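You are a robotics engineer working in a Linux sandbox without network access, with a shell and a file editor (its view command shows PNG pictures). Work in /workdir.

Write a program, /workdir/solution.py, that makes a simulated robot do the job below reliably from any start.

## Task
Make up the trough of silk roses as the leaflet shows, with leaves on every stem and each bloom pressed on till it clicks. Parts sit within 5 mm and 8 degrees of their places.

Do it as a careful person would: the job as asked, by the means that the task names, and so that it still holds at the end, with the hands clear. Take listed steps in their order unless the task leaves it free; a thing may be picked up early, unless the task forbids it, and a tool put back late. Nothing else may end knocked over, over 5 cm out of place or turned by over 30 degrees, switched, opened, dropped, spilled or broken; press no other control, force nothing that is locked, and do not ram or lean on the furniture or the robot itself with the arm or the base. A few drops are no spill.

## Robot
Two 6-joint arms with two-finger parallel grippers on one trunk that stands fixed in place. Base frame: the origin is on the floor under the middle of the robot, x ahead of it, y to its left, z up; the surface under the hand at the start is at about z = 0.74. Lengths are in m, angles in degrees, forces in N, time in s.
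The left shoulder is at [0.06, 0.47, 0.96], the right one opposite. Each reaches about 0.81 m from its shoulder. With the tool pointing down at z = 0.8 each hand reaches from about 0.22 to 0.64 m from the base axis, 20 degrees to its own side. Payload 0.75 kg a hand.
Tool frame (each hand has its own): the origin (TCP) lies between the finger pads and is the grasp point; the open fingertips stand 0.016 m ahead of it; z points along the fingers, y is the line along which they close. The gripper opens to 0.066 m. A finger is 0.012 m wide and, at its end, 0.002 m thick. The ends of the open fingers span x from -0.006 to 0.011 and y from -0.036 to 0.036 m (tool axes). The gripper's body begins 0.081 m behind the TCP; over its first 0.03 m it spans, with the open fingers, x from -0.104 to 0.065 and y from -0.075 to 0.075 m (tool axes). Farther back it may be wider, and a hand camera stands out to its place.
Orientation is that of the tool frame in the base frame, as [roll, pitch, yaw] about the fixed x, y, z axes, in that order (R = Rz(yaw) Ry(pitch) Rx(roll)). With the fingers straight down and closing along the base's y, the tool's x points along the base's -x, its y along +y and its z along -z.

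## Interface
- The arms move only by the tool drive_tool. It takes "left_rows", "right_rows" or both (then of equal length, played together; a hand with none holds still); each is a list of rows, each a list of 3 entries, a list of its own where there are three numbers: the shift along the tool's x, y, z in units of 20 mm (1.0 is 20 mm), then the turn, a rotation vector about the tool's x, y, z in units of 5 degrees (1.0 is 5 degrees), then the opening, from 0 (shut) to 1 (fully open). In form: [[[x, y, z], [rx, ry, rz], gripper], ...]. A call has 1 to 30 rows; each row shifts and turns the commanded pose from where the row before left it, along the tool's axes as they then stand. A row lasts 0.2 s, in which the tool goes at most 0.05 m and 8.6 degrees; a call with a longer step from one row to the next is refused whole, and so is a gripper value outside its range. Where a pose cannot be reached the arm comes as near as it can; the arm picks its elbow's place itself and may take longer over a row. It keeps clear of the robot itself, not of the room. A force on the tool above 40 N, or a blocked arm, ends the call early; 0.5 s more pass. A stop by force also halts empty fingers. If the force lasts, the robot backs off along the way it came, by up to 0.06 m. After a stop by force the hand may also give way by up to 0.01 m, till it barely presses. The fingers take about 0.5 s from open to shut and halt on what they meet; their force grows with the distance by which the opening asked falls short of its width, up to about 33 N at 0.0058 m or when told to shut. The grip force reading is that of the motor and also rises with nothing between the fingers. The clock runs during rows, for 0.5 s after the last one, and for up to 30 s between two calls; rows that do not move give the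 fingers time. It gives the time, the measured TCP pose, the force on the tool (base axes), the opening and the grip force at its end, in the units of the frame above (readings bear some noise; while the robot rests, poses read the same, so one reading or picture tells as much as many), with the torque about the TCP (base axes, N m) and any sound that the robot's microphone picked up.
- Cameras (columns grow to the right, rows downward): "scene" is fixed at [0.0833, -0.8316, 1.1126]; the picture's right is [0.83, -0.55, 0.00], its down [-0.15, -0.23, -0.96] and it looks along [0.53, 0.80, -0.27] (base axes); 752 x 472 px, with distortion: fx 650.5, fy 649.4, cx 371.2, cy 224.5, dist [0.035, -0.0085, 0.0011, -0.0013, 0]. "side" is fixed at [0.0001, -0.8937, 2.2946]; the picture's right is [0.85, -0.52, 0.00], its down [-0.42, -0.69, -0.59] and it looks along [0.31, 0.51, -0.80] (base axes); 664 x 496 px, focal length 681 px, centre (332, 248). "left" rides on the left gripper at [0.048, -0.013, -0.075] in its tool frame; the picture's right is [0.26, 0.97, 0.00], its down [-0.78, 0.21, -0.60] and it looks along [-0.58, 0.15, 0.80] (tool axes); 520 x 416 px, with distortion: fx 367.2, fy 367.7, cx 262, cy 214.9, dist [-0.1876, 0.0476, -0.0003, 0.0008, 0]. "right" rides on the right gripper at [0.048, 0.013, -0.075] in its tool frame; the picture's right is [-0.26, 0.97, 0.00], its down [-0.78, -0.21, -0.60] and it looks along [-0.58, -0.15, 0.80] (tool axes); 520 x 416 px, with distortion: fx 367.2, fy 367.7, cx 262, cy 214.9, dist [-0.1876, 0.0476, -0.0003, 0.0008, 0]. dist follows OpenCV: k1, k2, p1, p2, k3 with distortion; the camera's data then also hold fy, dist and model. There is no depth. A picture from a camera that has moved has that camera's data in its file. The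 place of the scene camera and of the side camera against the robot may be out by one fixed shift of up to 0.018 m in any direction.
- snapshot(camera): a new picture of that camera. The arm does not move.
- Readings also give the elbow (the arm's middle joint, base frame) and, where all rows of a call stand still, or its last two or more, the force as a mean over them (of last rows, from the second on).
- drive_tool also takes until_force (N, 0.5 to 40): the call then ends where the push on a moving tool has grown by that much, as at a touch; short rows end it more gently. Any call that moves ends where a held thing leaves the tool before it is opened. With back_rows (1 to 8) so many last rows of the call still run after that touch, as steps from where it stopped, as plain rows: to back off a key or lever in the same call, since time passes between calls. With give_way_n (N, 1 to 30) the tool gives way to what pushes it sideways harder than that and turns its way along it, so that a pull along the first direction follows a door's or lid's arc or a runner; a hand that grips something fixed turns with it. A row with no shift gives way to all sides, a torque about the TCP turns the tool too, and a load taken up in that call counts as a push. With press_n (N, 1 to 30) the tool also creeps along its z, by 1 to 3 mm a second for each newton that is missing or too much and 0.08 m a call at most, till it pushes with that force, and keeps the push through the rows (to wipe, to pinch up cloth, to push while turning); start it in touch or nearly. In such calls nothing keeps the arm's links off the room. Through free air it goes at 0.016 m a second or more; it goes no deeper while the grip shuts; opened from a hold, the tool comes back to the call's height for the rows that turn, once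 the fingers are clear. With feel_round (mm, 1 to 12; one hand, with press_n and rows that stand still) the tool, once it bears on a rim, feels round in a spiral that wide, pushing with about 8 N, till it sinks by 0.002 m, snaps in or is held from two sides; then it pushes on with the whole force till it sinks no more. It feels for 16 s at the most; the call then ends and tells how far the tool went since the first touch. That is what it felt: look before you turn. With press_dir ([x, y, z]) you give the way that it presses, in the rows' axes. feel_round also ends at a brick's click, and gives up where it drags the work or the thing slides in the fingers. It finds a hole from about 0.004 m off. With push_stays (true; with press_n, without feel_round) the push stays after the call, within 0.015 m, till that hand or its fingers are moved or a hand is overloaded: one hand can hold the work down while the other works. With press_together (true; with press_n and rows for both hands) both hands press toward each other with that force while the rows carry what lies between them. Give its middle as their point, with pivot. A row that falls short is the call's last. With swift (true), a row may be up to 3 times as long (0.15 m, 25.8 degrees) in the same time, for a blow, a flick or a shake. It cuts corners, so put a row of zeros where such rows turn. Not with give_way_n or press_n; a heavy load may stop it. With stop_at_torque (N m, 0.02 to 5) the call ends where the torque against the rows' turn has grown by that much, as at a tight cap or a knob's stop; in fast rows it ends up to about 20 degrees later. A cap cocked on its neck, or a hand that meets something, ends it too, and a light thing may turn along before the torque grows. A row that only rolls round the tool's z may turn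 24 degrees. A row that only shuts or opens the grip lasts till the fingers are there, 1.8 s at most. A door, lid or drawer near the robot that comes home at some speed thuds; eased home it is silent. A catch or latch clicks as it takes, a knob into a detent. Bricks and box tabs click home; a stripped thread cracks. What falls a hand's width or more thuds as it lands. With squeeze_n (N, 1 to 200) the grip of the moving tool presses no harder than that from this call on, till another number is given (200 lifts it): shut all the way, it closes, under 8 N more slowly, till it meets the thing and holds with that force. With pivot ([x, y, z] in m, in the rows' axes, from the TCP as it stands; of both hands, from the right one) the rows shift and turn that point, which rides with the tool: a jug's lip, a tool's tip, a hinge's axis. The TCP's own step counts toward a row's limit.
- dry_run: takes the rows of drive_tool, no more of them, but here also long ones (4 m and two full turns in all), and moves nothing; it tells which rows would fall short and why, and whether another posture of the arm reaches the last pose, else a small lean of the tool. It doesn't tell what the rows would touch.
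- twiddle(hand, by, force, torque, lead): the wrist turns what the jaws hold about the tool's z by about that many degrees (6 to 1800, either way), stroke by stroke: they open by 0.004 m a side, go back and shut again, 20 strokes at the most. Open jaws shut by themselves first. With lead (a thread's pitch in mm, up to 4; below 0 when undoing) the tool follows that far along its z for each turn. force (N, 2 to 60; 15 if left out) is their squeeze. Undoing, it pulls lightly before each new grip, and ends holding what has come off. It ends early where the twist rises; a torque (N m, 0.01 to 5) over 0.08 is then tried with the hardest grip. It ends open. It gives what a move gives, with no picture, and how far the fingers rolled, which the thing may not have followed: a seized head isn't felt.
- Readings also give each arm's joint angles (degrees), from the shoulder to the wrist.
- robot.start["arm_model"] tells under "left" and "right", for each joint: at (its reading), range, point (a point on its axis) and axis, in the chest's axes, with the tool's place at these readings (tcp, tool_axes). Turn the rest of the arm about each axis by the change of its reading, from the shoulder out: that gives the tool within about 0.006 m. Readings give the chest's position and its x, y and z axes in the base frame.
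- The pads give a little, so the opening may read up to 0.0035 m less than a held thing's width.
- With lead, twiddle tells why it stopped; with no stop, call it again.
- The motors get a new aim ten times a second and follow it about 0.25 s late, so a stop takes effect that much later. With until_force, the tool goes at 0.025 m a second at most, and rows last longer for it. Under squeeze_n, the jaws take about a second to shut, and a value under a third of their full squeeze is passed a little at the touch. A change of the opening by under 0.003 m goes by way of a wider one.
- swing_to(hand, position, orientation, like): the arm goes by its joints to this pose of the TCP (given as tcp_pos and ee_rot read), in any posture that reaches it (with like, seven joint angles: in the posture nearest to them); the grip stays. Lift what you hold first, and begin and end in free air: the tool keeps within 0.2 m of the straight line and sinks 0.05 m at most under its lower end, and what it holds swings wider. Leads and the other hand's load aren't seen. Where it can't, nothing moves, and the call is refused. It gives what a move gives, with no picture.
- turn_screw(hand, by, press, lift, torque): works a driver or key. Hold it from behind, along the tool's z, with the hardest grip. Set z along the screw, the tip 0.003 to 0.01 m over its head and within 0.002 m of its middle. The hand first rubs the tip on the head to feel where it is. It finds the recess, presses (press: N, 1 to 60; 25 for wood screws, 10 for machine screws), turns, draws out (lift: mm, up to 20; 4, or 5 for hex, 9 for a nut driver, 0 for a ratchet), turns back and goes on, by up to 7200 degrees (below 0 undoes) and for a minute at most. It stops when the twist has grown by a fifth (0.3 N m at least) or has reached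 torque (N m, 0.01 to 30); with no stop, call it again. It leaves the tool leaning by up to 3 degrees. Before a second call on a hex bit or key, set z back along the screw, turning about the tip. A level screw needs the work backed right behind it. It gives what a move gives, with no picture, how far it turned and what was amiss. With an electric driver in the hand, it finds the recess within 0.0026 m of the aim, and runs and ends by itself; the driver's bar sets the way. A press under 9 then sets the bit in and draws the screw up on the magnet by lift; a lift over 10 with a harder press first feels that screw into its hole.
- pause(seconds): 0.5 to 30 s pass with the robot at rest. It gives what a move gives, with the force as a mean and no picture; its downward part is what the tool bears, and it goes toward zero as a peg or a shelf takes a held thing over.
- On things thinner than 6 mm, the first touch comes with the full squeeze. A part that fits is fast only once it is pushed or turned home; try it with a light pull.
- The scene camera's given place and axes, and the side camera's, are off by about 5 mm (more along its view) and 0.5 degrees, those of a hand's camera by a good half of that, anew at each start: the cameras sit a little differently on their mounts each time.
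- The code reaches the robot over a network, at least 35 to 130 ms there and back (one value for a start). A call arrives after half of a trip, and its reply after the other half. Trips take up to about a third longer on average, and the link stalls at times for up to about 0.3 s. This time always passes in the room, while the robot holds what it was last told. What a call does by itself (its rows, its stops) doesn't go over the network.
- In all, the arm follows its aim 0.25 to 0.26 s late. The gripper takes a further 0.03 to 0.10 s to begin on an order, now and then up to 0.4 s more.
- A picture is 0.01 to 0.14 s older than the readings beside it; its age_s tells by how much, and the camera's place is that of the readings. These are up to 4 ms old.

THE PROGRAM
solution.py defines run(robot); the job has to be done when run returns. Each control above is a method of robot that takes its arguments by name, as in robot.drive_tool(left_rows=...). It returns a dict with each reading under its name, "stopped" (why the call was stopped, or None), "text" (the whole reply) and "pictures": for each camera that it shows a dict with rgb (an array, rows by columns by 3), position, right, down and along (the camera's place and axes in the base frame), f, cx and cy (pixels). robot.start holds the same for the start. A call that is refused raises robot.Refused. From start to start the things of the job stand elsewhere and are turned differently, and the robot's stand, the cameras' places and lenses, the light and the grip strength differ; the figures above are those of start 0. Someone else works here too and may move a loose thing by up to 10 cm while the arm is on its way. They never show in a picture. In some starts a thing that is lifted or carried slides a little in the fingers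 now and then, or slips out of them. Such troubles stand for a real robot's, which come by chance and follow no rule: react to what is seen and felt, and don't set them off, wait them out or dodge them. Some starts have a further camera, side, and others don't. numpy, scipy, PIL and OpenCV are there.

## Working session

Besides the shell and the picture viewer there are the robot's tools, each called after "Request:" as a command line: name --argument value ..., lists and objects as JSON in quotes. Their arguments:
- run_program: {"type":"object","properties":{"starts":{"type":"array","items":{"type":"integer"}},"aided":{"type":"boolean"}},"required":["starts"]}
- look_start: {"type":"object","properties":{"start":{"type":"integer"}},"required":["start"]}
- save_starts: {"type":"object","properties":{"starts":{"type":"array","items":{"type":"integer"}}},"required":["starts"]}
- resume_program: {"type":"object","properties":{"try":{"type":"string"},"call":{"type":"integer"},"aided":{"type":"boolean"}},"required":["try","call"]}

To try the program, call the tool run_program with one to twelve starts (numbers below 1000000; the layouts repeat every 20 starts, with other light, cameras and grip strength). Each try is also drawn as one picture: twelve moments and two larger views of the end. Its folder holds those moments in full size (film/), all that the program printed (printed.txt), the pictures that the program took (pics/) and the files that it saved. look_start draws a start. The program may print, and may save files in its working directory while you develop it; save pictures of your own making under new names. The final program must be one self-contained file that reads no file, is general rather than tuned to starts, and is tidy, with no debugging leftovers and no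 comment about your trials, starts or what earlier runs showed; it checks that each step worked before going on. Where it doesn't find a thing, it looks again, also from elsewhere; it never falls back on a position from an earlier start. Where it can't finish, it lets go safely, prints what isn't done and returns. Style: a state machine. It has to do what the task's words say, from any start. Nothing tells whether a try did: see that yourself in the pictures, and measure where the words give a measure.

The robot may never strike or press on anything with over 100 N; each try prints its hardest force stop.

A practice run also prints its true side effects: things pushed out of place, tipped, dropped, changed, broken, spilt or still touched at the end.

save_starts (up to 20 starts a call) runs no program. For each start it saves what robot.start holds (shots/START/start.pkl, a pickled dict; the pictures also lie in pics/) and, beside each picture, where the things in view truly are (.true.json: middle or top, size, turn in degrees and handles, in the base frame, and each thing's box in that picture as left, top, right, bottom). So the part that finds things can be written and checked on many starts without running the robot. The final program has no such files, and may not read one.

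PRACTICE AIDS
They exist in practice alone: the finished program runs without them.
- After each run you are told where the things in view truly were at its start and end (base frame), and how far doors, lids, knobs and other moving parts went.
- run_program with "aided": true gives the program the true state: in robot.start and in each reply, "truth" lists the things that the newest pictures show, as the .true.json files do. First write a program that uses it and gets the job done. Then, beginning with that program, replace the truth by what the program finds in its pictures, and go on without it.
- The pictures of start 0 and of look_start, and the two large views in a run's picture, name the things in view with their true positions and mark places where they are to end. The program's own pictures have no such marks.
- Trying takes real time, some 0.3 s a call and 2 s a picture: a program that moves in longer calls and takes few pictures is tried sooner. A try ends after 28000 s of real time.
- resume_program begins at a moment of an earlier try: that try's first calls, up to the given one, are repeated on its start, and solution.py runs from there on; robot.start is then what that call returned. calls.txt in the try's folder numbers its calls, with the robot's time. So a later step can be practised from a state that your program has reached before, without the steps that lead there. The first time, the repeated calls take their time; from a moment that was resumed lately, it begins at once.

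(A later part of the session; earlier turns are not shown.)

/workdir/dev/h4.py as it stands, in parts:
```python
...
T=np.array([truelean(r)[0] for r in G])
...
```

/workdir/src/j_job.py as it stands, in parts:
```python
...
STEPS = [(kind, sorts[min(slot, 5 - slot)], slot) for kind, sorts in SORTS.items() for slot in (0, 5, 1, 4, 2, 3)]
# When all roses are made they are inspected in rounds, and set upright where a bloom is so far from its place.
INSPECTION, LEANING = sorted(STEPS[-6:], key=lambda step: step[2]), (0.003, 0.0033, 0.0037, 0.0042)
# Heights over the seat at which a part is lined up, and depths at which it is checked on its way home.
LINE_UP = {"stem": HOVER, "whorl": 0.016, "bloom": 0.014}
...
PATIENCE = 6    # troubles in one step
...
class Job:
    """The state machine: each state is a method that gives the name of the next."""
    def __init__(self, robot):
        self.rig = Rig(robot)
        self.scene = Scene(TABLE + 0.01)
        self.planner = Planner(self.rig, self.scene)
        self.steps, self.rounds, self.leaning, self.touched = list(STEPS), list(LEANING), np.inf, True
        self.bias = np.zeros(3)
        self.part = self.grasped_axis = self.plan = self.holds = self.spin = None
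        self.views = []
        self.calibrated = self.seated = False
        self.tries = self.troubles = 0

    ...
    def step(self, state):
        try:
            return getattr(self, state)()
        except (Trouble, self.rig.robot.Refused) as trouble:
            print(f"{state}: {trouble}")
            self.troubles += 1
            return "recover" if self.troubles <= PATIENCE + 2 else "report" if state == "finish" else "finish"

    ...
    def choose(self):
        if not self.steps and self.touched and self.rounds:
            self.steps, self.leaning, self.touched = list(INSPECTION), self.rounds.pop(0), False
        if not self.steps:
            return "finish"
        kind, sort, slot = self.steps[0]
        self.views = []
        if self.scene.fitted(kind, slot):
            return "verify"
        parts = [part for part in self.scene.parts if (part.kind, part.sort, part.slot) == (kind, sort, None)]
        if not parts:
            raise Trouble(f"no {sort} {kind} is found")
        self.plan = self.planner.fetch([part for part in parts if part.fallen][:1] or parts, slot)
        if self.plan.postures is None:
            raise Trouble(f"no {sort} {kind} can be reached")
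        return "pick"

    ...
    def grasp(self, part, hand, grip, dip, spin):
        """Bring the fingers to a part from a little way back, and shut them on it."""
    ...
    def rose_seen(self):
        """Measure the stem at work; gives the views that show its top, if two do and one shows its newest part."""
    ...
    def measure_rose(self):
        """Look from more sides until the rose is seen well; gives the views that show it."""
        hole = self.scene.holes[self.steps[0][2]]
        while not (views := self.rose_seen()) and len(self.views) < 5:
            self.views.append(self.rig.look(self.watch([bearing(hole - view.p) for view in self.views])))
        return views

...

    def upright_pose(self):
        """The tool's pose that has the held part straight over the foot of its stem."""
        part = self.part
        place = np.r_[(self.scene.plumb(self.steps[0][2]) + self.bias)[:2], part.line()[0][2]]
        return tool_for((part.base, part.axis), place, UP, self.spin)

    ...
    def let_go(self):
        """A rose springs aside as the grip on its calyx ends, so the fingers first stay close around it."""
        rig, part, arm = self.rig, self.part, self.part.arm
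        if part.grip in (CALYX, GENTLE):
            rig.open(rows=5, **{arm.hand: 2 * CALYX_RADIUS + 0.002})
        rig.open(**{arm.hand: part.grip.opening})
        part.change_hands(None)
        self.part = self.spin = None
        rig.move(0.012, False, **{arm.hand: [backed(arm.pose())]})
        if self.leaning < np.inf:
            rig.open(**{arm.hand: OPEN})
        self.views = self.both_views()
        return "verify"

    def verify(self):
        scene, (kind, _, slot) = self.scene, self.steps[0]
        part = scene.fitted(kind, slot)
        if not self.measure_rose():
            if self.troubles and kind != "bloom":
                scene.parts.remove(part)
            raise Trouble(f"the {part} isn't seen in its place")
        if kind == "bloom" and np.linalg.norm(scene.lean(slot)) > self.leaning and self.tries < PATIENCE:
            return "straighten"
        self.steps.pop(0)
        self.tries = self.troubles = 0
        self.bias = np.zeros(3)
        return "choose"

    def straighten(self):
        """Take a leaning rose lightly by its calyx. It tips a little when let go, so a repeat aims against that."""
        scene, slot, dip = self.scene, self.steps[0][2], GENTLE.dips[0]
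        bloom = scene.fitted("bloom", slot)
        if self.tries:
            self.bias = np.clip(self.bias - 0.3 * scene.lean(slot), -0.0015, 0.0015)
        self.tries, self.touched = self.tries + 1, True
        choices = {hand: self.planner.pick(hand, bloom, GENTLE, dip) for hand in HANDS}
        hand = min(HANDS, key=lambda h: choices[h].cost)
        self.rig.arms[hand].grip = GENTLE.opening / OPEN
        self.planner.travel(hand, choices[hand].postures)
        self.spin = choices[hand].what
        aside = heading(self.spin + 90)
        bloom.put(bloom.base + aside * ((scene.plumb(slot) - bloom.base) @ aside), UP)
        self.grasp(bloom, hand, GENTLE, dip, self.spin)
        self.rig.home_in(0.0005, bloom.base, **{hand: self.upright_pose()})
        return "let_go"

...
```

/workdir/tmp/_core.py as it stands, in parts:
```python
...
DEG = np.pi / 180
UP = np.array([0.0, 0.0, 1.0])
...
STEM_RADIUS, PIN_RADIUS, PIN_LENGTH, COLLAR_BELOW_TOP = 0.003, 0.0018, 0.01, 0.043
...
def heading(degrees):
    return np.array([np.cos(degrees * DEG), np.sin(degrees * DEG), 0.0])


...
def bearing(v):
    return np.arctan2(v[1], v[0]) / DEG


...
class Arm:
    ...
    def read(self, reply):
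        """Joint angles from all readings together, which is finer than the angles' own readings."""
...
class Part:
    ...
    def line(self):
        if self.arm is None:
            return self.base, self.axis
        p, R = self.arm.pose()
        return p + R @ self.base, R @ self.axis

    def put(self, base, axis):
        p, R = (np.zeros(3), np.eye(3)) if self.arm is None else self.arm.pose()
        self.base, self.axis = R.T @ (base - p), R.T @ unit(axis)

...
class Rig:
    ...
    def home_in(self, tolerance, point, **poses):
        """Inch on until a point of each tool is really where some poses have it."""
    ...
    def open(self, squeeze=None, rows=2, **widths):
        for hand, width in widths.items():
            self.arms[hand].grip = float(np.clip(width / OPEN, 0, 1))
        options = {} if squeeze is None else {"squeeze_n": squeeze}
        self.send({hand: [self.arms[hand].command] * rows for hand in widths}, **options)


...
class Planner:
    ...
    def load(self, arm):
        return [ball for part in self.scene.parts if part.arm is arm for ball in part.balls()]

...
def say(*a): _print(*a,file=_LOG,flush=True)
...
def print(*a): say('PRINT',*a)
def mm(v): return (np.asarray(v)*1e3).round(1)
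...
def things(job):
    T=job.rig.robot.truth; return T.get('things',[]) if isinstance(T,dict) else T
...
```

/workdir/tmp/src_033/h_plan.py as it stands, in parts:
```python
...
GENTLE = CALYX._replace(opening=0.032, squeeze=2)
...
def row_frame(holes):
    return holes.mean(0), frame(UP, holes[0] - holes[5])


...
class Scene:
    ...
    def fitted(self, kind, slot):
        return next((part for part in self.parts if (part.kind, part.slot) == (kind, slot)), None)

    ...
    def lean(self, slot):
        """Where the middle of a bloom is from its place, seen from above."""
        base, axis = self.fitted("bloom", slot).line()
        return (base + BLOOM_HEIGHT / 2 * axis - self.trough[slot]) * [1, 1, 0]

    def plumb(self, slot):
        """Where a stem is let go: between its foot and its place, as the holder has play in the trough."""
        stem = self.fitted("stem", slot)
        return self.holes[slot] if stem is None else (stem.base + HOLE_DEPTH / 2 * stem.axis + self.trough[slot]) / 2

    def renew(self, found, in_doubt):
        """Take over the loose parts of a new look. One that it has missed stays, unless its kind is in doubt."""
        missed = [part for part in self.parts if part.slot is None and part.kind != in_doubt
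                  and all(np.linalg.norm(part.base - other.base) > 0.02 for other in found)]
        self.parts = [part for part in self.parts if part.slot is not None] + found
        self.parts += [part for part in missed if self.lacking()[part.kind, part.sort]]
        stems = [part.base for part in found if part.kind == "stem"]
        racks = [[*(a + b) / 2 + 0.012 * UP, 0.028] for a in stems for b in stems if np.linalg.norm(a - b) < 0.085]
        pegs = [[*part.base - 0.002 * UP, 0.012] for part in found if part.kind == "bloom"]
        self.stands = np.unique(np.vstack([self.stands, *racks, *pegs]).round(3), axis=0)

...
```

Request:
resume_program --try "027_start149" --call 634 --aided true

```text
start 149: the program ran to its end; ended at 1626 s after 282 calls; force stops 0; side effects: none; picture: runs/034_start149/film.png
truly, at the start (base frame, m): stoneware trough middle [0.58, 0.01, 0.778], turned -90.0 degrees; green stem holder middle [0.46, 0.01, 0.776], turned -90.0 degrees; short stem middle [0.55, 0.343, 0.822], turned -90.0 degrees; leaf whorl middle [0.47, 0.405, 0.758], turned -90.0 degrees; medium stem middle [0.552, 0.416, 0.838], turned -90.0 degrees; leaf whorl middle [0.47, 0.33, 0.758], turned -73.0 degrees; long stem middle [0.618, 0.415, 0.853], turned -90.0 degrees; leaf whorl middle [0.47, 0.255, 0.758], turned -56.0 degrees; long stem middle [0.621, 0.271, 0.852], turned -90.0 degrees; leaf whorl middle [0.44, -0.235, 0.758], turned -39.0 degrees; medium stem middle [0.622, 0.344, 0.838], turned -90.0 degrees; leaf whorl middle [0.44, -0.31, 0.758], turned -22.0 degrees; short stem middle [0.55, 0.271, 0.822], turned -90.0 degrees; leaf whorl middle [0.44, -0.385, 0.758], turned -5.0 degrees; cream rose bloom middle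 [0.621, -0.235, 0.782], turned -90.0 degrees; red rose bloom middle [0.536, -0.388, 0.782], turned -40.0 degrees
truly, at the end (base frame, m): stoneware trough middle [0.58, 0.01, 0.778], turned -90.0 degrees; green stem holder middle [0.578, 0.012, 0.796], turned -90.0 degrees; short stem middle [0.577, 0.163, 0.853], turned -93.0 degrees; leaf whorl middle [0.583, 0.044, 0.949], turned -128.0 degrees; medium stem middle [0.578, 0.1, 0.868], turned -99.0 degrees; leaf whorl middle [0.578, 0.098, 0.919], turned -89.0 degrees; long stem middle [0.58, -0.019, 0.883], turned -129.0 degrees; leaf whorl middle [0.576, 0.164, 0.889], turned -101.0 degrees; long stem middle [0.581, 0.043, 0.883], turned -79.0 degrees; leaf whorl middle [0.582, -0.082, 0.919], turned -26.0 degrees; medium stem middle [0.58, -0.08, 0.868], turned 116.0 degrees; leaf whorl middle [0.577, -0.136, 0.889], turned 30.0 degrees; short stem middle [0.577, -0.137, 0.853], turned -163.0 degrees; leaf whorl middle [0.581, -0.019, 0.949], turned 125.0 degrees; cream rose bloom middle [0.576, -0.135, 0.935], turned -118.0 degrees; red rose bloom middle [0.577, 0.097, 0.965], turned 83.0 degrees
```

```bash
cd /workdir; cut -c1-260 runs/034_start149/log.txt
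```

```text
TRIAL 2 r 24 side [1 1] p 0 sweep 0 cant 0 before [1.6 0.8] [1.6 0.8] [ 0.  -0.2] [1.6 0.8] after [1.6 1.1] others [] holder [-2.  2.] [-2.  2.]
TRIAL 2 r 24 side [ 1 -1] p 0 sweep 0 cant 0 before [ 1.6 -1.1] [ 1.6 -0.6] [ 0. -0.] [ 0.8 -0.6] after [ 1.9 -1.6] others [] holder [-2.  2.] [-2.  2.]
TRIAL 2 r 24 side [-1 -1] p 0.55 sweep 1.5 cant 0 before [-1.9 -1.6] [-2.  -1.1] [-0.8 -1.1] [0.5 0.9] [0.8 0.9] after [0.8 0.9] others [] holder [-2.  2.] [-2.  2.]
TRIAL 2 l 9 side [-1 -1] p 0.55 sweep 1.5 cant 0 before [0.8 0.9] [1.5 0.5] [-0.7 -1. ] [0.8 0.2] [0.8 0.5] after [1.2 0.8] others [] holder [-2.  2.] [-2.  2.]
TRIAL 2 l 9 side [-1  1] p 0.55 sweep 1.5 cant 2 before [ 1.2 -0.8] [ 1.5 -0.3] [-0.9 -1.1] [0.8 0.5] [0.8 0.5] after [0.8 0.8] others [] holder [-2.  2.] [-2.  2.]
TRIAL 2 r 24 side [1 1] p 0.55 sweep 1.5 cant 2 before [-0.8  0.8] [-0.5  0. ] [-0.8 -0.9] [0.8 0.8] [1.6 0.8] after [1.6 0.8] others [] holder [-2.  2.] [-2.  2.]
TRIAL 2 r 24 side [1 1] p 0.55 sweep 0 cant 3 before [1.6 0.8] [1.5 0.8] [0.8 0.8] [2.  0.8] after [2.  0.8] others [] holder [-2.  2.] [-2.  2.]
TRIAL 2 r 16 side [1 1] p 0.55 sweep 0 cant 3 before [2.  0.8] [2.  0.5] [1.1 0.5] [2.  0.5] after [2.  0.5] others [] holder [-2.  2.] [-2.  2.]
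TRIAL 3 l -8 side [1 1] p 0 sweep 0 cant 0 before [ 1.7 -2. ] [ 1.5 -0.5] [0.5 0.3] [0. 0.] after [-1.2  0. ] others [] holder [-2.  2.] [-2.  2.]
TRIAL 3 l -9 side [1 1] p 0 sweep 0 cant 0 before [-1.2  0. ] [-1.2  0. ] [0.3 0. ] [-0.3  0.3] after [-1.2  0. ] others [] holder [-2.  2.] [-2.  2.]
TRIAL 3 l -9 side [-1  1] p 0.55 sweep 1.5 cant 0 before [1.2 0. ] [1.8 0.5] [-0.9 -0.8] [1.1 0.8] [0.8 1.1] after [0.8 1.1] others [] holder [-2.  2.] [-2.  2.]
TRIAL 3 r 6 side [ 1 -1] p 0.55 sweep 1.5 cant 0 before [-0.8 -1.1] [-0.8 -0. ] [-0.8 -0.8] [0.5 0.5] [0.  0.5] after [0.5 0.5] others [] holder [-2.  2.] [-2.  2.]
TRIAL 3 r -1 side [-1  1] p 0.55 sweep 1.5 cant 2 before [-0.5 -0.5] [-0.   0.3] [-1.2 -1.2] [0.5 0.5] [-0.5  0.3] after [ 0.8 -1.2] others [] holder [-2.  2.] [-2.  2.]
TRIAL 3 l -9 side [ 1 -1] p 0.55 sweep 1.5 cant 2 before [-0.8  1.2] [-1.1 -0.3] [-1.  -1.2] [0.5 0.5] [1.5 0.5] after [ 0.  -1.6] others [] holder [-2.  2.] [-2.  2.]
TRIAL 3 r 6 side [1 1] p 0.55 sweep 0 cant 3 before [0.  1.6] [0.3 0. ] [1.1 0.3] [1.5 0.3] after [ 1.6 -1.2] others [] holder [-2.  2.] [-2.  2.]
TRIAL 3 r -1 side [ 1 -1] p 0.55 sweep 0 cant 3 before [1.6 1.2] [ 1.5 -0. ] [0.8 0.5] [1.2 0.5] after [1.2 0.5] others [] holder [-2.  2.] [-2.  2.]
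wall 669.0232894420624
```

```bash
cd /workdir/dev; cat > h8.py <<'E'
from h4 import *
R=np.load('/workdir/tmp/h5.npy'); y=R[:,10:12].mean(1); b=np.radians(R[:,3]); L=R[:,1]; q=np.radians(R[:,12:18])
F={'L':L,'R':1-L,'sinb':np.sin(b),'cosb-1':np.cos(b)-1,'sq4':np.sin(q[:,3]),'sq4q5':np.sin(q[:,3])*np.sin(q[:,4]),'sq6':np.sin(q[:,5])}
A=np.array(list(F.values())).T; c=np.linalg.lstsq(A,y,rcond=None)[0]; print(dict(zip(F,c.round(2))),y.std(),(y-A@c).std())
r=y.copy()
for st in np.unique(R[:,0]):
    m=R[:,0]==st; A=np.c_[L[m],1-L[m]]; c=np.linalg.lstsq(A,y[m],rcond=None)[0]; r[m]=y[m]-A@c; print(int(st),c,r[m].std().round(2),end=' | ')
print('\nafter per-arm const',r.std())
e=np.array([g['lean'][:2]*1e3 for g in G])-T
dil=[]
for g in G:
    W=np.array([[x for rod in s[1:] for x in rod][0][2][:2] for s in g['seen'] if s[1] or s[2]])
    dil.append(np.sqrt(np.linalg.inv(W.T@W+1e-3*np.eye(2))[0,0]))
dil=np.array(dil)
for lo,hi in((0,1),(1,1.15),(1.15,1.3),(1.3,1.6),(1.6,2),(2,9)):
    m=(dil>lo)&(dil<=hi); print(lo,hi,m.sum(),e[m].mean(0),e[m].std(0))
E
python h8.py
```

```text
{'L': np.float64(0.11), 'R': np.float64(0.32), 'sinb': np.float64(0.24), 'cosb-1': np.float64(0.7), 'sq4': np.float64(0.68), 'sq4q5': np.float64(-0.07), 'sq6': np.float64(0.47)} 0.8728254889693494 0.8394851527124129
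118 [-0.1   0.76] 0.58 | 119 [ 0.23 -0.47] 0.68 | 121 [-0.65 -0.02] 0.64 | 124 [-0.12  0.63] 0.66 | 127 [-0.81  0.51] 0.96 | 128 [-1.22 -0.16] 0.64 | 129 [ 0.46 -0.52] 0.78 | 131 [0.39 1.2 ] 0.74 | 132 [ 0.6  -0.03] 0.76 | 134 [-0.54  0.71] 0.73 | 135 [-0.61  0.62] 0.51 | 137 [0.42 0.18] 0.52 | 
after per-arm const 0.6769973534098437
0 1 12 [0.39 0.46] [1.16 1.1 ]
1 1.15 18 [ 0.75 -0.32] [1.34 0.87]
1.15 1.3 54 [ 0.25 -0.03] [2.14 1.06]
1.3 1.6 202 [ 0.42 -0.14] [1.34 0.74]
1.6 2 130 [ 0.34 -0.13] [1.33 0.76]
2 9 70 [ 0.9 -0.3] [1.03 0.65]
```

```bash
cd /workdir; python - <<'E'
import re
p='src/j_job.py'; s=open(p).read()
def rep(a,b):
    global s
    assert s.count(a)==1,(s.count(a),a); s=s.replace(a,b)
rep('''INSPECTION, LEANING = sorted(STEPS[-6:], key=lambda step: step[2]), (0.003, 0.0033, 0.0037, 0.0042)
''','''LEANING = (0.003, 0.0035, 0.0036, 0.0038, 0.004, 0.0043, 0.0046, 1.0)
# A stem has play in its hole and rests against a wall of it: where its calyx is left, and how far it can swing.
RESTING, PLAY = 0.0017, 1.8 * DEG
''')
rep('''        self.steps, self.rounds, self.leaning, self.touched = list(STEPS), list(LEANING), np.inf, True
        self.bias = np.zeros(3)
        self.part = self.grasped_axis = self.plan = self.holds = self.spin = None
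''','''        self.steps, self.rounds, self.touched = list(STEPS), list(LEANING), True
        self.bias = np.zeros(3)
        self.part = self.grasped_axis = self.plan = self.holds = self.spin = self.leaning = self.corner = None
''')
rep('''            self.steps, self.leaning, self.touched = list(INSPECTION), self.rounds.pop(0), False
''','''            self.corner = self.scene.best_corner()
            self.steps = sorted(STEPS[-6:], key=lambda step: -self.scene.trough[step[2]] @ self.corner)
            self.leaning, self.touched = self.rounds.pop(0), False
''')
rep('''        """Look from more sides until the rose is seen well; gives the views that show it."""
        hole = self.scene.holes[self.steps[0][2]]
        while not (views := self.rose_seen()) and len(self.views) < 5:
''','''        """Look from more sides until the rose is seen well; gives the views that show it."""
        hole, wanted = self.scene.holes[self.steps[0][2]], 4 if self.leaning else 2
        while len(views := self.rose_seen()) < wanted and len(self.views) < wanted + 3:
''')
rep('''    def upright_pose(self):
        """The tool's pose that has the held part straight over the foot of its stem."""
        part = self.part
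        place = np.r_[(self.scene.plumb(self.steps[0][2]) + self.bias)[:2], part.line()[0][2]]
''','''    def upright_pose(self, offset=0):
        """The tool's pose that has the held part straight over the foot of its stem, or a little beside."""
        part = self.part
        place = np.r_[(self.scene.plumb(self.steps[0][2]) + offset)[:2], part.line()[0][2]]
''')
rep('''        if self.leaning < np.inf:
''','''        if self.leaning:
''')
rep('''        if kind == "bloom" and np.linalg.norm(scene.lean(slot)) > self.leaning and self.tries < PATIENCE:
''','''        if self.leaning and np.linalg.norm(scene.lean(slot)) > self.leaning and self.tries < PATIENCE - 2:
''')
rep('''        """Take a leaning rose lightly by its calyx. It tips a little when let go, so a repeat aims against that."""
        scene, slot, dip = self.scene, self.steps[0][2], GENTLE.dips[0]
        bloom = scene.fitted("bloom", slot)
        if self.tries:
            self.bias = np.clip(self.bias - 0.3 * scene.lean(slot), -0.0015, 0.0015)
''','''        """Swing a rose by its calyx across its play, which draws its foot along, so that it rests nearly upright."""
        scene, slot, dip = self.scene, self.steps[0][2], GENTLE.dips[0]
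        bloom, rest = scene.fitted("bloom", slot), RESTING * self.corner
        if self.tries:
            miss = scene.lean(slot) + scene.trough[slot] - scene.plumb(slot) - rest
            self.bias -= 0.3 * np.clip(miss, -0.002, 0.002)
''')
rep('''        aside = heading(self.spin + 90)
        bloom.put(bloom.base + aside * ((scene.plumb(slot) - bloom.base) @ aside), UP)
        self.grasp(bloom, hand, GENTLE, dip, self.spin)
        self.rig.home_in(0.0005, bloom.base, **{hand: self.upright_pose()})
''','''        bloom.put(bloom.base, UP)
        self.grasp(bloom, hand, GENTLE, dip, self.spin)
        swing = PLAY * (scene.fitted("stem", slot).length - PIN_LENGTH) * self.corner
        for tolerance, offset in ((0.0008, rest - swing), (0.0005, rest)):
            self.rig.home_in(tolerance, bloom.base, **{hand: self.upright_pose(offset + self.bias)})
''')
open(p,'w').write(s)
p='src/h_plan.py'; s=open(p).read()
rep('''    def renew(self, found, in_doubt):''','''    def best_corner(self):
        """The corner of the square holes that lies against the holder's shift in the trough."""
        shift = sum(self.plumb(slot) - self.trough[slot] for slot in range(6))
        R = row_frame(self.trough)[1][:, :2]
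        return R @ np.where(shift @ R > 0, -1, 1)

    def renew(self, found, in_doubt):''')
open(p,'w').write(s)
E
cat > dev/x12.py <<'E'

def tl(job):
    job.rig.robot.snapshot(camera='scene'); T=things(job)
    H=[t for t in T if t['name'].endswith('holder')][0]; TR=[t for t in T if t['name'].endswith('trough')][0]; out=[]
    for s in range(6):
        tr=np.array(TR['centre'][:2])+[0,.15-.06*s]; Z=[.804];P=[np.array(H['centre'][:2])-TR['centre'][:2]];w=[.5]
        for t in T:
            if t['name'].split()[-1] in('stem','whorl') and np.linalg.norm(t['centre'][:2]-tr)<.02: Z.append(t['centre'][2]);P.append(t['centre'][:2]-tr);w.append(1)
        A=np.c_[np.ones(len(Z)),np.array(Z)-.804]; w=np.array(w)[:,None]; c=np.linalg.lstsq(A*w,np.array(P)*w,rcond=None)[0]
        out.append(c[0]+c[1]*(.935+.03*min(s,5-s)-.804))
    return mm(out)
_step2=Job.step
def step2(job,state):
    slot=job.steps[0][2] if job.steps else None
    nxt=_step2(job,state)
    if state=='verify' and job.leaning and job.rig.robot.truth:
        t=tl(job); say('   TRUE',slot,'est',mm(job.scene.lean(slot))[:2],'true',t[slot],'all',np.linalg.norm(t,axis=1).round(1),'corner',job.corner[:2].round(),'bearings',[f'{v.arm.hand[0]}{bearing(job.scene.holes[slot]-v.p):.0f}' for v in job.views])
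    return nxt
Job.step=step2
_lj=load_job
def load_job(f,robot=None):
    job=_lj(f,robot); job.leaning=job.corner=None; job.rounds=list(LEANING); job.steps=[]; job.touched=True; return job
RESUME='/workdir/runs/027_start149/s_0634_choose.pkl'
E
dev/mk.sh dev/x12.py; cat runs/033_start169/printed.txt
```

```text
approach: stopped in row 18 (right hand): the held thing left the tool; the commanded pose is now the measured one
choose: no red bloom can be reached
choose: no red bloom can be reached
choose: no red bloom can be reached
choose: no red bloom can be reached
choose: no red bloom can be reached
choose: no red bloom can be reached
Not done: red bloom in place 5, pink bloom in place 3, pink bloom in place 4
```

View /workdir/runs/033_start169/film.png

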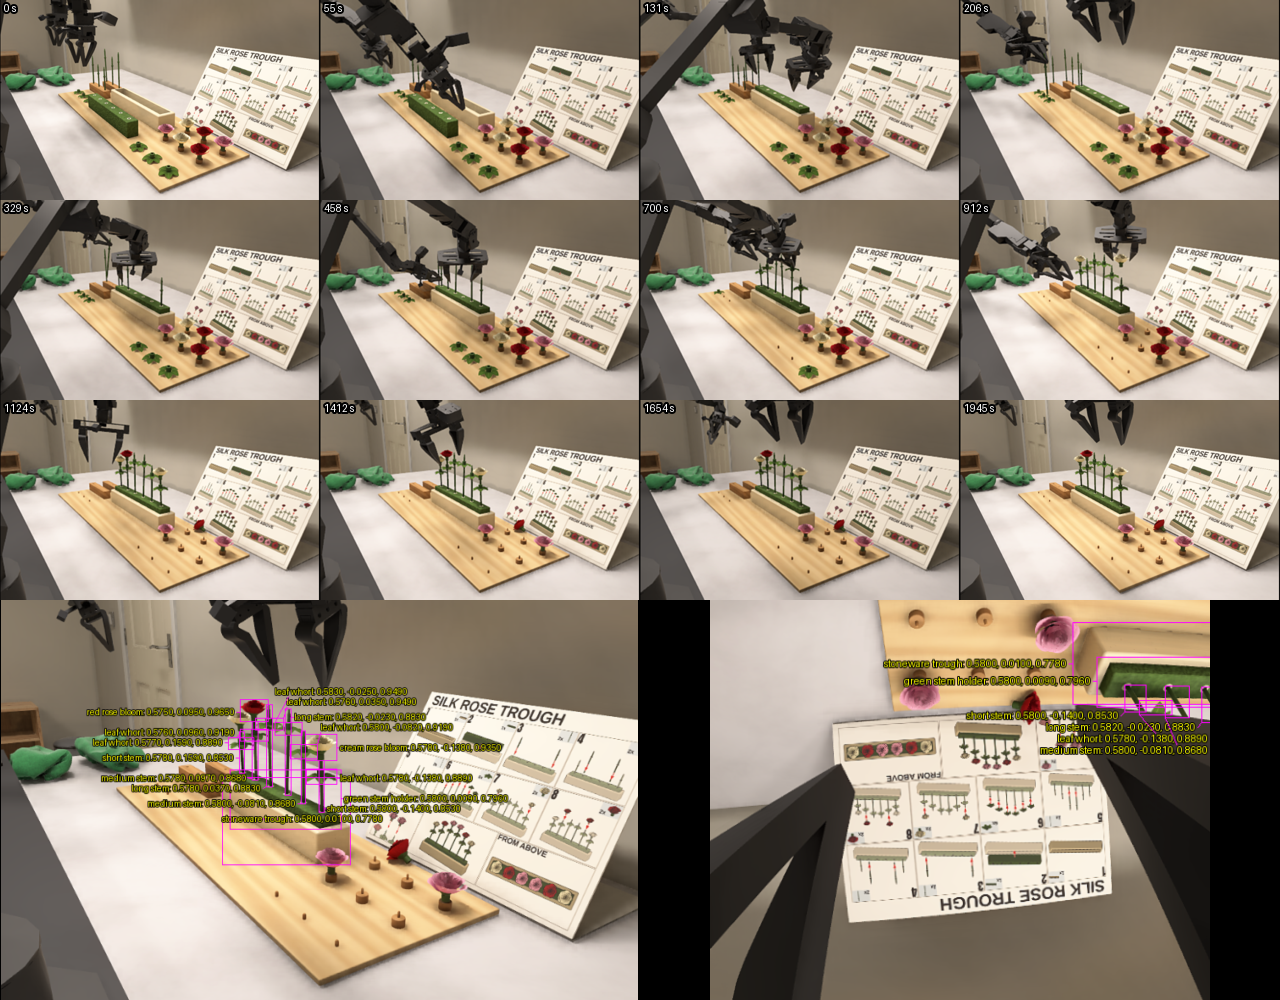

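Request:
resume_program --try "027_start149" --call 634 --aided true

```text
start 149: the program ran to its end; ended at 2925 s after 956 calls; force stops 0; side effects: none; picture: runs/035_start149/film.png
truly, at the start (base frame, m): stoneware trough middle [0.58, 0.01, 0.778], turned -90.0 degrees; green stem holder middle [0.46, 0.01, 0.776], turned -90.0 degrees; short stem middle [0.55, 0.343, 0.822], turned -90.0 degrees; leaf whorl middle [0.47, 0.405, 0.758], turned -90.0 degrees; medium stem middle [0.552, 0.416, 0.838], turned -90.0 degrees; leaf whorl middle [0.47, 0.33, 0.758], turned -73.0 degrees; long stem middle [0.618, 0.415, 0.853], turned -90.0 degrees; leaf whorl middle [0.47, 0.255, 0.758], turned -56.0 degrees; long stem middle [0.621, 0.271, 0.852], turned -90.0 degrees; leaf whorl middle [0.44, -0.235, 0.758], turned -39.0 degrees; medium stem middle [0.622, 0.344, 0.838], turned -90.0 degrees; leaf whorl middle [0.44, -0.31, 0.758], turned -22.0 degrees; short stem middle [0.55, 0.271, 0.822], turned -90.0 degrees; leaf whorl middle [0.44, -0.385, 0.758], turned -5.0 degrees; cream rose bloom middle [0.621, -0.235, 0.782], turned -90.0 degrees; red rose bloom middle [0.536, -0.388, 0.782], turned -40.0 degrees
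truly, at the end (base frame, m): stoneware trough middle [0.58, 0.01, 0.778], turned -90.0 degrees; green stem holder middle [0.581, 0.009, 0.796], turned -90.0 degrees; short stem middle [0.58, 0.16, 0.853], turned -97.0 degrees; leaf whorl middle [0.578, 0.042, 0.949], turned -148.0 degrees; medium stem middle [0.58, 0.1, 0.868], turned -125.0 degrees; leaf whorl middle [0.578, 0.101, 0.919], turned -115.0 degrees; long stem middle [0.58, -0.02, 0.883], turned -125.0 degrees; leaf whorl middle [0.579, 0.162, 0.889], turned -104.0 degrees; long stem middle [0.579, 0.041, 0.883], turned -78.0 degrees; leaf whorl middle [0.579, -0.079, 0.919], turned -26.0 degrees; medium stem middle [0.58, -0.08, 0.868], turned 117.0 degrees; leaf whorl middle [0.579, -0.139, 0.889], turned 31.0 degrees; short stem middle [0.58, -0.14, 0.853], turned -162.0 degrees; leaf whorl middle [0.579, -0.019, 0.949], turned 53.0 degrees; cream rose bloom middle [0.579, -0.138, 0.935], turned -117.0 degrees; red rose bloom middle [0.576, 0.102, 0.965], turned 57.0 degrees
left 0 t 2924.7 [-0.7  1.4] [-1.4  0.4] [-2.4  2.8] [-0.8  0.7] [-0.9  1.2] [-1.5  1.4]
```

```bash
cd /workdir; grep -v "verify->\|choose->\|let_go->\|straighten->" runs/035_start149/log.txt | cut -c1-190
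```

```text
   TRUE 0 est [-2.3  2.5] true [-5.1  3.5] all [6.2 4.1 5.7 5.7 5.1 6.2] corner [-1.  1.] bearings ['l14', 'l-42', 'r47', 'l-73']
   TRUE 0 est [-3.2  4.1] true [-5.1  5.1] all [7.2 4.1 5.7 5.7 5.1 6.2] corner [-1.  1.] bearings ['l-31', 'r47', 'l-57', 'r23']
   TRUE 0 est [-3.   2.2] true [-5.1  3.5] all [6.2 4.1 5.7 5.7 5.1 6.2] corner [-1.  1.] bearings ['l-32', 'r23', 'r47', 'l-58']
   TRUE 0 est [-3.5  3. ] true [-5.1  5.1] all [7.2 4.1 5.7 5.7 5.1 6.2] corner [-1.  1.] bearings ['l-31', 'r47', 'l-3', 'l-73']
   TRUE 0 est [-3.6  3.7] true [-5.1  5.1] all [7.2 4.1 5.7 5.7 5.1 6.2] corner [-1.  1.] bearings ['l-31', 'r47', 'l-57', 'r23']
   TRUE 1 est [-0.5 -3.2] true [-2.  -3.6] all [7.2 4.1 5.7 5.7 5.1 6.2] corner [-1.  1.] bearings ['r20', 'l-39', 'r45', 'l-39']
   TRUE 1 est [-2.7  1.9] true [-3.4  2. ] all [7.2 3.9 5.7 5.7 5.1 6.2] corner [-1.  1.] bearings ['l-2', 'r61', 'l-39', 'r28', 'l-47']
   TRUE 1 est [-3.8  1.6] true [-5.2  3.4] all [7.6 6.2 5.5 5.5 4.8 6.5] corner [-1.  1.] bearings ['l5', 'r61', 'l-39', 'r28', 'l-39']
   TRUE 1 est [-1.8  3.4] true [-3.8  4.8] all [7.6 6.1 5.5 5.5 4.8 6.5] corner [-1.  1.] bearings ['l5', 'r61', 'l-39', 'r28', 'l-39']
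   TRUE 1 est [-2.4  2.4] true [-3.8  3.4] all [7.6 5.1 5.5 5.5 4.8 6.5] corner [-1.  1.] bearings ['l5', 'r61', 'l-39', 'r28', 'l-39']
   TRUE 2 est [4.  3.8] true [3.  4.6] all [7.6 5.1 5.5 5.5 4.8 6.5] corner [-1.  1.] bearings ['r17', 'l-43', 'r50', 'l-20']
   TRUE 2 est [-3.1  2.9] true [-5.   4.6] all [7.6 5.1 6.8 5.5 4.8 6.5] corner [-1.  1.] bearings ['l14', 'r58', 'l-36', 'l-43', 'r24']
   TRUE 2 est [-3.1  2.5] true [-6.3  3.3] all [7.6 5.1 7.1 5.5 4.8 6.5] corner [-1.  1.] bearings ['l15', 'r58', 'l-35', 'l-43', 'r25']
   TRUE 2 est [-1.7  3.3] true [-3.6  3.3] all [7.6 5.1 4.9 5.5 4.8 6.5] corner [-1.  1.] bearings ['l16', 'r58', 'l-35', 'l-44', 'r24']
   TRUE 2 est [-2.5  3.2] true [-4.   4.3] all [4.8 4.7 5.9 9.2 8.7 3.7] corner [-1.  1.] bearings ['l16', 'r58', 'l-36', 'l-43', 'r24']
   TRUE 3 est [ 7.2 -6.9] true [ 5.3 -7.5] all [4.8 4.7 5.9 9.2 8.7 3.7] corner [-1.  1.] bearings ['r22', 'l-38', 'r48', 'l-39']
   TRUE 3 est [-1.1  0.5] true [-1.3  1.6] all [4.8 4.7 5.9 2.1 8.7 3.7] corner [-1.  1.] bearings ['l-3', 'r54', 'l-39', 'r38', 'l-39']
   TRUE 4 est [ 5.8 -6.3] true [ 5.6 -6.6] all [4.8 4.7 5.9 2.1 8.7 3.7] corner [-1.  1.] bearings ['r2', 'r43', 'l-34', 'l-33']
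   TRUE 4 est [-1.9  1.1] true [-1.4  1.8] all [4.8 4.7 5.9 2.1 2.3 3.7] corner [-1.  1.] bearings ['l-60', 'r-17', 'r34', 'r41', 'l-18']
   TRUE 5 est [-2.8  1.8] true [-3.1  2.1] all [4.8 4.7 5.9 2.1 2.3 3.7] corner [-1.  1.] bearings ['r45', 'l-29', 'r92', 'l-29']
   TRUE 5 est [-1.3  0.3] true [-1.5  1.5] all [5.5 5.  7.5 3.7 5.  2.1] corner [-1.  1.] bearings ['l-63', 'r34', 'r-19', 'r53', 'r-10']
   TRUE 0 est [-1.   2.3] true [-3.1  4.6] all [5.5 5.  7.5 3.7 5.  2.1] corner [-1.  1.] bearings ['l-11', 'l37', 'l-50', 'l-90']
   TRUE 1 est [ 3.  -5.2] true [ 2.8 -4.2] all [5.5 5.  7.5 3.7 5.  2.1] corner [-1.  1.] bearings ['r20', 'l-38', 'r38', 'l-39']
   TRUE 1 est [-2.3  1.5] true [-2.8  2.8] all [5.5 4.  7.5 3.7 5.  2.1] corner [-1.  1.] bearings ['l-9', 'r61', 'l-39', 'r28', 'l-47']
   TRUE 2 est [-3.9  4.8] true [-5.3  5.3] all [5.5 4.  7.5 3.7 5.  2.1] corner [-1.  1.] bearings ['r9', 'l-52', 'r40', 'l-28']
   TRUE 2 est [-3.2  2.7] true [-5.   4.3] all [5.5 5.4 6.6 4.7 3.  4.4] corner [-1.  1.] bearings ['l15', 'r58', 'l-36', 'l-43', 'r17']
   TRUE 2 est [-3.3  2.3] true [-5.3  3. ] all [5.8 6.7 6.1 5.6 4.7 4. ] corner [-1.  1.] bearings ['l16', 'r58', 'l-36', 'l-43', 'r17']
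   TRUE 2 est [-2.1  5.4] true [-5.3  7.5] all [7.2 4.8 9.2 5.3 5.9 4. ] corner [-1.  1.] bearings ['l9', 'r58', 'l-36', 'l-44', 'r24']
   TRUE 2 est [-1.6  3.1] true [-3.   4.3] all [4.2 6.8 5.2 8.9 5.7 6.9] corner [-1.  1.] bearings ['l16', 'r58', 'l-36', 'l-43', 'r17']
   TRUE 3 est [ 6.1 -6.2] true [ 6.3 -6.3] all [4.2 6.8 5.2 8.9 5.7 6.9] corner [-1.  1.] bearings ['r-2', 'r39', 'l-38', 'l-39']
   TRUE 3 est [-0.9 -3.6] true [-2.9 -2.3] all [4.2 6.8 5.2 3.7 5.7 6.9] corner [-1.  1.] bearings ['l-10', 'r54', 'l-38', 'r23', 'l-47']
   TRUE 3 est [-1.6  2.1] true [-3.  3.] all [4.2 6.8 5.2 4.2 5.7 6.9] corner [-1.  1.] bearings ['l-9', 'r54', 'l-39', 'r21', 'l-47']
   TRUE 4 est [ 5.4 -2.2] true [ 5.2 -2.4] all [4.2 6.8 5.2 4.2 5.7 6.9] corner [-1.  1.] bearings ['r2', 'r42', 'l-34', 'l-34']
   TRUE 4 est [3.1 0.4] true [2.4 0.4] all [4.2 6.8 5.2 4.2 2.4 6.9] corner [-1.  1.] bearings ['l-60', 'r-9', 'r42', 'r42', 'l-26']
   TRUE 5 est [ 5.8 -4.6] true [ 5.6 -4.1] all [4.2 6.8 5.2 4.2 2.4 6.9] corner [-1.  1.] bearings ['r13', 'l-45', 'r63', 'l-38']
   TRUE 5 est [-0.9  1.4] true [-2.1  2.1] all [4.2 6.1 5.2 6.1 3.  3. ] corner [-1.  1.] bearings ['l-37', 'r34', 'r93', 'l-14']
   TRUE 0 est [-0.6  1.7] true [-2.1  3.6] all [4.2 6.1 5.2 6.1 3.  3. ] corner [-1.  1.] bearings ['l13', 'l-42', 'r48', 'l-50']
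   TRUE 1 est [-1.7 -6.5] true [-3.2 -5.2] all [4.2 6.1 5.2 6.1 3.  3. ] corner [-1.  1.] bearings ['r20', 'l-39', 'r37', 'l-38']
   TRUE 1 est [-1.4  0.6] true [-3.2  1.8] all [4.2 3.7 5.2 6.1 2.4 3. ] corner [-1.  1.] bearings ['l-8', 'r61', 'l-39', 'r28', 'l-47']
   TRUE 2 est [-2.7  3.7] true [-3.   4.3] all [4.2 3.7 5.2 6.1 2.4 3. ] corner [-1.  1.] bearings ['r10', 'l-52', 'r41', 'l-27']
   TRUE 2 est [-1.4  1.9] true [-3.   1.7] all [4.2 3.2 3.4 6.1 4.5 3. ] corner [-1.  1.] bearings ['l16', 'r58', 'l-36', 'l-43', 'r17']
   TRUE 3 est [-2.9  3.1] true [-4.3  4.3] all [4.2 3.2 3.4 6.1 4.5 3. ] corner [-1.  1.] bearings ['r6', 'r46', 'l-39', 'l-39']
   TRUE 3 est [-1.3  0.4] true [-1.6  1.6] all [4.2 3.2 4.2 2.3 4.5 3. ] corner [-1.  1.] bearings ['l-57', 'r-6', 'r46', 'r46', 'l-22']
   TRUE 4 est [ 2.9 -4.2] true [ 2.4 -3.8] all [4.2 3.2 4.2 2.3 4.5 3. ] corner [-1.  1.] bearings ['r17', 'l-41', 'r43', 'l-25']
   TRUE 4 est [3.7 0.8] true [3.8 1.8] all [4.2 3.7 4.2 2.3 4.2 3. ] corner [-1.  1.] bearings ['l-60', 'r-10', 'r42', 'r42', 'l-27']
   TRUE 4 est [-1.4  1. ] true [-1.8  1.8] all [4.2 3.7 4.2 2.3 2.5 3. ] corner [-1.  1.] bearings ['l-60', 'r-2', 'r42', 'l-25', 'r42']
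   TRUE 5 est [-1.6  1.4] true [-2.1  2.1] all [4.2 3.7 4.2 2.3 2.5 3. ] corner [-1.  1.] bearings ['r13', 'l-38', 'r52', 'r93']
   TRUE 0 est [-0.7  1.4] true [-2.1  3.6] all [4.2 3.7 4.2 2.3 2.5 3. ] corner [-1.  1.] bearings ['l6', 'l-43', 'r48', 'l-58']
   TRUE 1 est [-1.4  0.4] true [-3.2  1.8] all [4.2 3.7 4.2 2.3 2.5 3. ] corner [-1.  1.] bearings ['r21', 'l-39', 'r36', 'l-39']
   TRUE 2 est [-2.4  2.8] true [-3.  3.] all [4.2 3.7 4.2 2.3 2.5 3. ] corner [-1.  1.] bearings ['r9', 'l-51', 'r41', 'l-27']
   TRUE 3 est [-0.8  0.7] true [-1.6  1.6] all [4.2 3.7 4.2 2.3 2.5 3. ] corner [-1.  1.] bearings ['r22', 'l-39', 'r45', 'l-39']
   TRUE 4 est [-0.9  1.2] true [-1.8  1.8] all [4.2 3.7 4.2 2.3 2.5 3. ] corner [-1.  1.] bearings ['r2', 'r42', 'l-34', 'l-43']
   TRUE 5 est [-1.5  1.4] true [-2.1  2.1] all [4.2 3.7 4.2 2.3 2.5 3. ] corner [-1.  1.] bearings ['r14', 'l-38', 'r53', 'r93']
1587 finish->report t=2925 cpu 0.4 
PRINT Done.
1590 report->None t=2925 cpu 0.0 
LEAN [-0.7  1.4] [-1.4  0.4] [-2.4  2.8] [-0.8  0.7] [-0.9  1.2] [-1.5  1.4]
END left 0 t 2924.7 wall 2453
```

```bash
cd /workdir; head -5 runs/027_start149/log.txt | cut -c1-200; grep "verify->\|straighten->" runs/035_start149/log.txt | cut -c1-175 | head -44; cd dev; cat > h9.py <<'E'
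from lib import *
last=None
for f in sorted(glob.glob('/workdir/runs/035_start149/v_*.pkl')):
    d=pickle.load(open(f,'rb')); H=[t for t in d['truth'] if t['name'].endswith('holder')]
    if H:
        h=(H[0]['centre'],H[0]['yaw'],H[0]['tilt'],H[0]['foot_top_z'])
        if h!=last: print(os.path.basename(f),h); last=h
E
python h9.py
```

```text
frame -0.04 [0.4 1.5 0.9]
0 survey->grip_holder t=68 cpu 59.0 board 0.7490 trough [ 579.6  160.3  579.7 -139.7] medium(553,417) medium(622,344) short(551,343) long(619,415) short(551,271) long(621,271) leaf(470,330) leaf(440,-
56 grip_holder->seat_holder t=119 cpu 0.7 
65 seat_holder->choose t=138 cpu 0.5 [-0.7  1.7 -0.2  0.7  1.7 -0.9]
78 choose->pick t=138 cpu 0.8 ('stem', 'short', 0) cost 0.8 from [0.551 0.343] left dip 22 spin -15 pass False q [ 17.  23. 139.  -3. -51.   1.]
634 verify->straighten t=1221 cpu 0.8 bloom 0 views 4 top off [-2.2  2.4 -0. ] foot [-1.   0.7] bias [0. 0.] true-est [-1.2  0.3 -0.7] tilt 1/1.0 | no truth
643 straighten->let_go t=1246 cpu 0.7 w 0.0112 hold [ 0.3  0.  -0.4] dip -12.0 
660 verify->straighten t=1264 cpu 0.5 bloom 0 views 4 top off [-2.9  3.8 -0.1] foot [-0.5  0.6] bias [0. 0.] true-est [-1.1  0.8 -0.7] tilt 2/1.9 | no truth
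667 straighten->let_go t=1286 cpu 0.6 w 0.0112 hold [0.1 0.  0. ] dip -12.1 
682 verify->straighten t=1304 cpu 0.5 bloom 0 views 4 top off [-2.8  2.1 -0. ] foot [-0.7  0.8] bias [ 0.4 -0.6] true-est [-1.1  0.4 -0.7] tilt 1/1.2 | no truth
689 straighten->let_go t=1328 cpu 0.6 w 0.0115 hold [-0.1  0.  -0.2] dip -11.9 
705 verify->straighten t=1348 cpu 0.5 bloom 0 views 4 top off [-3.3  2.8 -0.1] foot [-0.8  0.9] bias [ 0.6 -0.6] true-est [-0.8  0.  -0.7] tilt 2/1.5 | no truth
712 straighten->let_go t=1372 cpu 0.8 w 0.0112 hold [-0.   0.   0.1] dip -12.1 
728 verify->choose t=1390 cpu 0.6 bloom 0 views 4 top off [-3.3  3.4 -0.1] foot [-0.5  0.6] bias [0. 0.] true-est [-1.   0.9 -0.7] tilt 2/1.9 | no truth
735 verify->straighten t=1399 cpu 0.7 bloom 1 views 4 top off [-0.5 -2.9 -0. ] foot [-0.8  0.4] bias [0. 0.] true-est [-1.   0.7 -0.8] tilt 2/1.3 | true-est [-2.1 -0.1  1.3] t
744 straighten->let_go t=1426 cpu 1.5 w 0.0109 hold [ 0.4  0.  -0.7] dip -12.1 
760 verify->straighten t=1449 cpu 1.2 bloom 1 views 5 top off [-2.5  1.9 -0. ] foot [-0.7  0.9] bias [0. 0.] true-est [-1.2  0.4 -0.8] tilt 1/0.8 | true-est [-3.   0.8  1.3] t
769 straighten->let_go t=1479 cpu 3.5 w 0.0112 hold [ 0.9  0.  -0.1] dip -12.2 
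786 verify->straighten t=1501 cpu 1.1 bloom 1 views 5 top off [-3.5  1.5 -0. ] foot [-0.1  0.9] bias [0.2 0.1] true-est [-1.1  0.5 -0.7] tilt 2/1.3 | true-est [-2.9  1.2  1.3]
795 straighten->let_go t=1532 cpu 2.5 w 0.0109 hold [ 0.   0.  -0.3] dip -12.1 
813 verify->straighten t=1554 cpu 1.1 bloom 1 views 5 top off [-1.7  3.3 -0. ] foot [-0.3  1. ] bias [0.8 0.2] true-est [-0.8  0.8 -0.7] tilt 1/1.0 | true-est [-2.8  1.3  1.3]
822 straighten->let_go t=1586 cpu 3.1 w 0.0106 hold [0.7 0.  0.5] dip -12.1 
840 verify->choose t=1608 cpu 1.2 bloom 1 views 5 top off [-2.2  2.3 -0. ] foot [-0.3  0.9] bias [0. 0.] true-est [-0.5  0.2 -0.8] tilt 1/0.9 | true-est [-2.3  1.3  1.3] tilt 
849 verify->straighten t=1619 cpu 0.7 bloom 2 views 4 top off [ 3.7  3.7 -0.1] foot [-0.   0.9] bias [0. 0.] true-est [-0.3  0.6 -0.7] tilt 1/1.5 | no truth
858 straighten->let_go t=1648 cpu 3.6 w 0.0106 hold [ 0.9  0.  -0.3] dip -11.9 
874 verify->straighten t=1670 cpu 0.8 bloom 2 views 5 top off [-3.   2.8 -0. ] foot [-0.5  1.1] bias [0. 0.] true-est [-1.1  0.8 -0.7] tilt 1/1.0 | no truth
883 straighten->let_go t=1698 cpu 0.6 w 0.0106 hold [-0.3  0.  -0. ] dip -11.9 
900 verify->straighten t=1721 cpu 0.9 bloom 2 views 5 top off [-3.   2.4 -0. ] foot [-0.4  0.8] bias [ 0.4 -0.2] true-est [-1.1  1.2 -0.7] tilt 1/1.0 | no truth
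909 straighten->let_go t=1746 cpu 0.7 w 0.0104 hold [ 0.8  0.  -0.3] dip -12.0 
925 verify->straighten t=1768 cpu 0.8 bloom 2 views 5 top off [-1.6  3.1 -0. ] foot [-0.3  1. ] bias [ 0.7 -0.3] true-est [-0.8  0.8 -0.8] tilt 1/0.8 | no truth
934 straighten->let_go t=1797 cpu 0.6 w 0.0104 hold [1.1 0.  0. ] dip -12.1 
952 verify->choose t=1819 cpu 0.9 bloom 2 views 5 top off [-2.3  2.9 -0.1] foot [ 0.8 -1.3] bias [0. 0.] true-est [-1.1  0.2 -0.8] tilt 2/1.7 | no truth
961 verify->straighten t=1829 cpu 0.6 bloom 3 views 4 top off [ 6.9 -6.6 -0.2] foot [ 1.2 -1.8] bias [0. 0.] true-est [-0.4  0.6 -0.7] tilt 2/2.4 | no truth
970 straighten->let_go t=1858 cpu 3.0 w 0.0109 hold [ 1.6  0.  -0.8] dip -12.1 
987 verify->choose t=1878 cpu 0.7 bloom 3 views 5 top off [-1.   0.4 -0. ] foot [ 0.6 -1.1] bias [0. 0.] true-est [-0.6  0.2 -0.8] tilt 1/0.7 | no truth
996 verify->straighten t=1889 cpu 0.6 bloom 4 views 4 top off [ 5.5 -6.1 -0.2] foot [ 0.7 -2. ] bias [0. 0.] true-est [-0.5  0.5 -0.7] tilt 2/2.4 | no truth
1005 straighten->let_go t=1915 cpu 0.7 w 0.0112 hold [ 0.8  0.  -0. ] dip -12.1 
1022 verify->choose t=1938 cpu 1.1 bloom 4 views 5 top off [-1.7  0.9 -0. ] foot [ 0.7 -1.3] bias [0. 0.] true-est [-0.3  0.1 -0.8] tilt 1/1.3 | no truth
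1031 verify->straighten t=1948 cpu 0.8 bloom 5 views 4 top off [-2.5  1.5 -0.1] foot [ 1.  -1.8] bias [0. 0.] true-est [-0.3  0.1 -0.8] tilt 2/2.3 | true-est [ 1.1 -0.1  1.3] 
1040 straighten->let_go t=1981 cpu 1.7 w 0.0104 hold [ 0.1  0.  -0.1] dip -12.1 
1059 verify->choose t=2008 cpu 0.8 bloom 5 views 5 top off [-1.2  0.2 -0. ] foot [-0.5 -1. ] bias [0. 0.] true-est [-0.9  1.2 -0.8] tilt 1/0.7 | true-est [0.6 0.4 1.2] tilt 1/
1068 verify->choose t=2026 cpu 1.0 bloom 0 views 4 top off [-0.8  2.  -0. ] foot [ 0.7 -0.7] bias [0. 0.] true-est [-0.7  0.3 -0.8] tilt 2/1.5 | no truth
1077 verify->straighten t=2038 cpu 0.8 bloom 1 views 4 top off [ 2.9 -5.  -0.1] foot [ 1.2 -1.2] bias [0. 0.] true-est [-0.6  0.5 -0.7] tilt 2/1.6 | true-est [-2.6  0.9  1.3] 
1086 straighten->let_go t=2064 cpu 1.7 w 0.0112 hold [0.3 0.  0.2] dip -11.9 
1102 verify->choose t=2086 cpu 1.1 bloom 1 views 5 top off [-2.1  1.4 -0. ] foot [ 0.8 -0.5] bias [0. 0.] true-est [-1.2  0.4 -0.8] tilt 2/1.3 | true-est [-2.3  1.2  1.3] tilt
1111 verify->straighten t=2097 cpu 0.7 bloom 2 views 4 top off [-3.6  4.5 -0.1] foot [ 0.6 -0.9] bias [0. 0.] true-est [-0.4  0.2 -0.7] tilt 2/2.2 | no truth
1120 straighten->let_go t=2125 cpu 0.6 w 0.0104 hold [-0.2  0.   0.1] dip -11.9 
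1138 verify->straighten t=2147 cpu 0.8 bloom 2 views 5 top off [-3.   2.5 -0. ] foot [-0.3 -0.8] bias [0. 0.] true-est [-1.2  0.1 -0.7] tilt 2/1.4 | no truth
1147 straighten->let_go t=2174 cpu 0.6 w 0.0106 hold [ 1.2  0.  -0.2] dip -12.0 
v_0636_verify_left.pkl ([0.578, 0.012, 0.796], -90.0, 0, [0.769, 0.824])
v_0785_let_go_left.pkl ([0.579, 0.012, 0.796], -90.0, 0, [0.769, 0.824])
v_0951_let_go_left.pkl ([0.58, 0.009, 0.796], -90.0, 0, [0.769, 0.824])
v_1058_let_go_left.pkl ([0.58, 0.01, 0.796], -90.0, 0, [0.769, 0.824])
v_1137_let_go_left.pkl ([0.579, 0.009, 0.796], -90.0, 0, [0.769, 0.824])
v_1163_let_go_left.pkl ([0.58, 0.009, 0.796], -90.0, 0, [0.769, 0.824])
v_1188_let_go_left.pkl ([0.58, 0.011, 0.796], -90.0, 0, [0.769, 0.824])
v_1215_let_go_left.pkl ([0.581, 0.009, 0.796], -90.0, 0, [0.769, 0.824])
```

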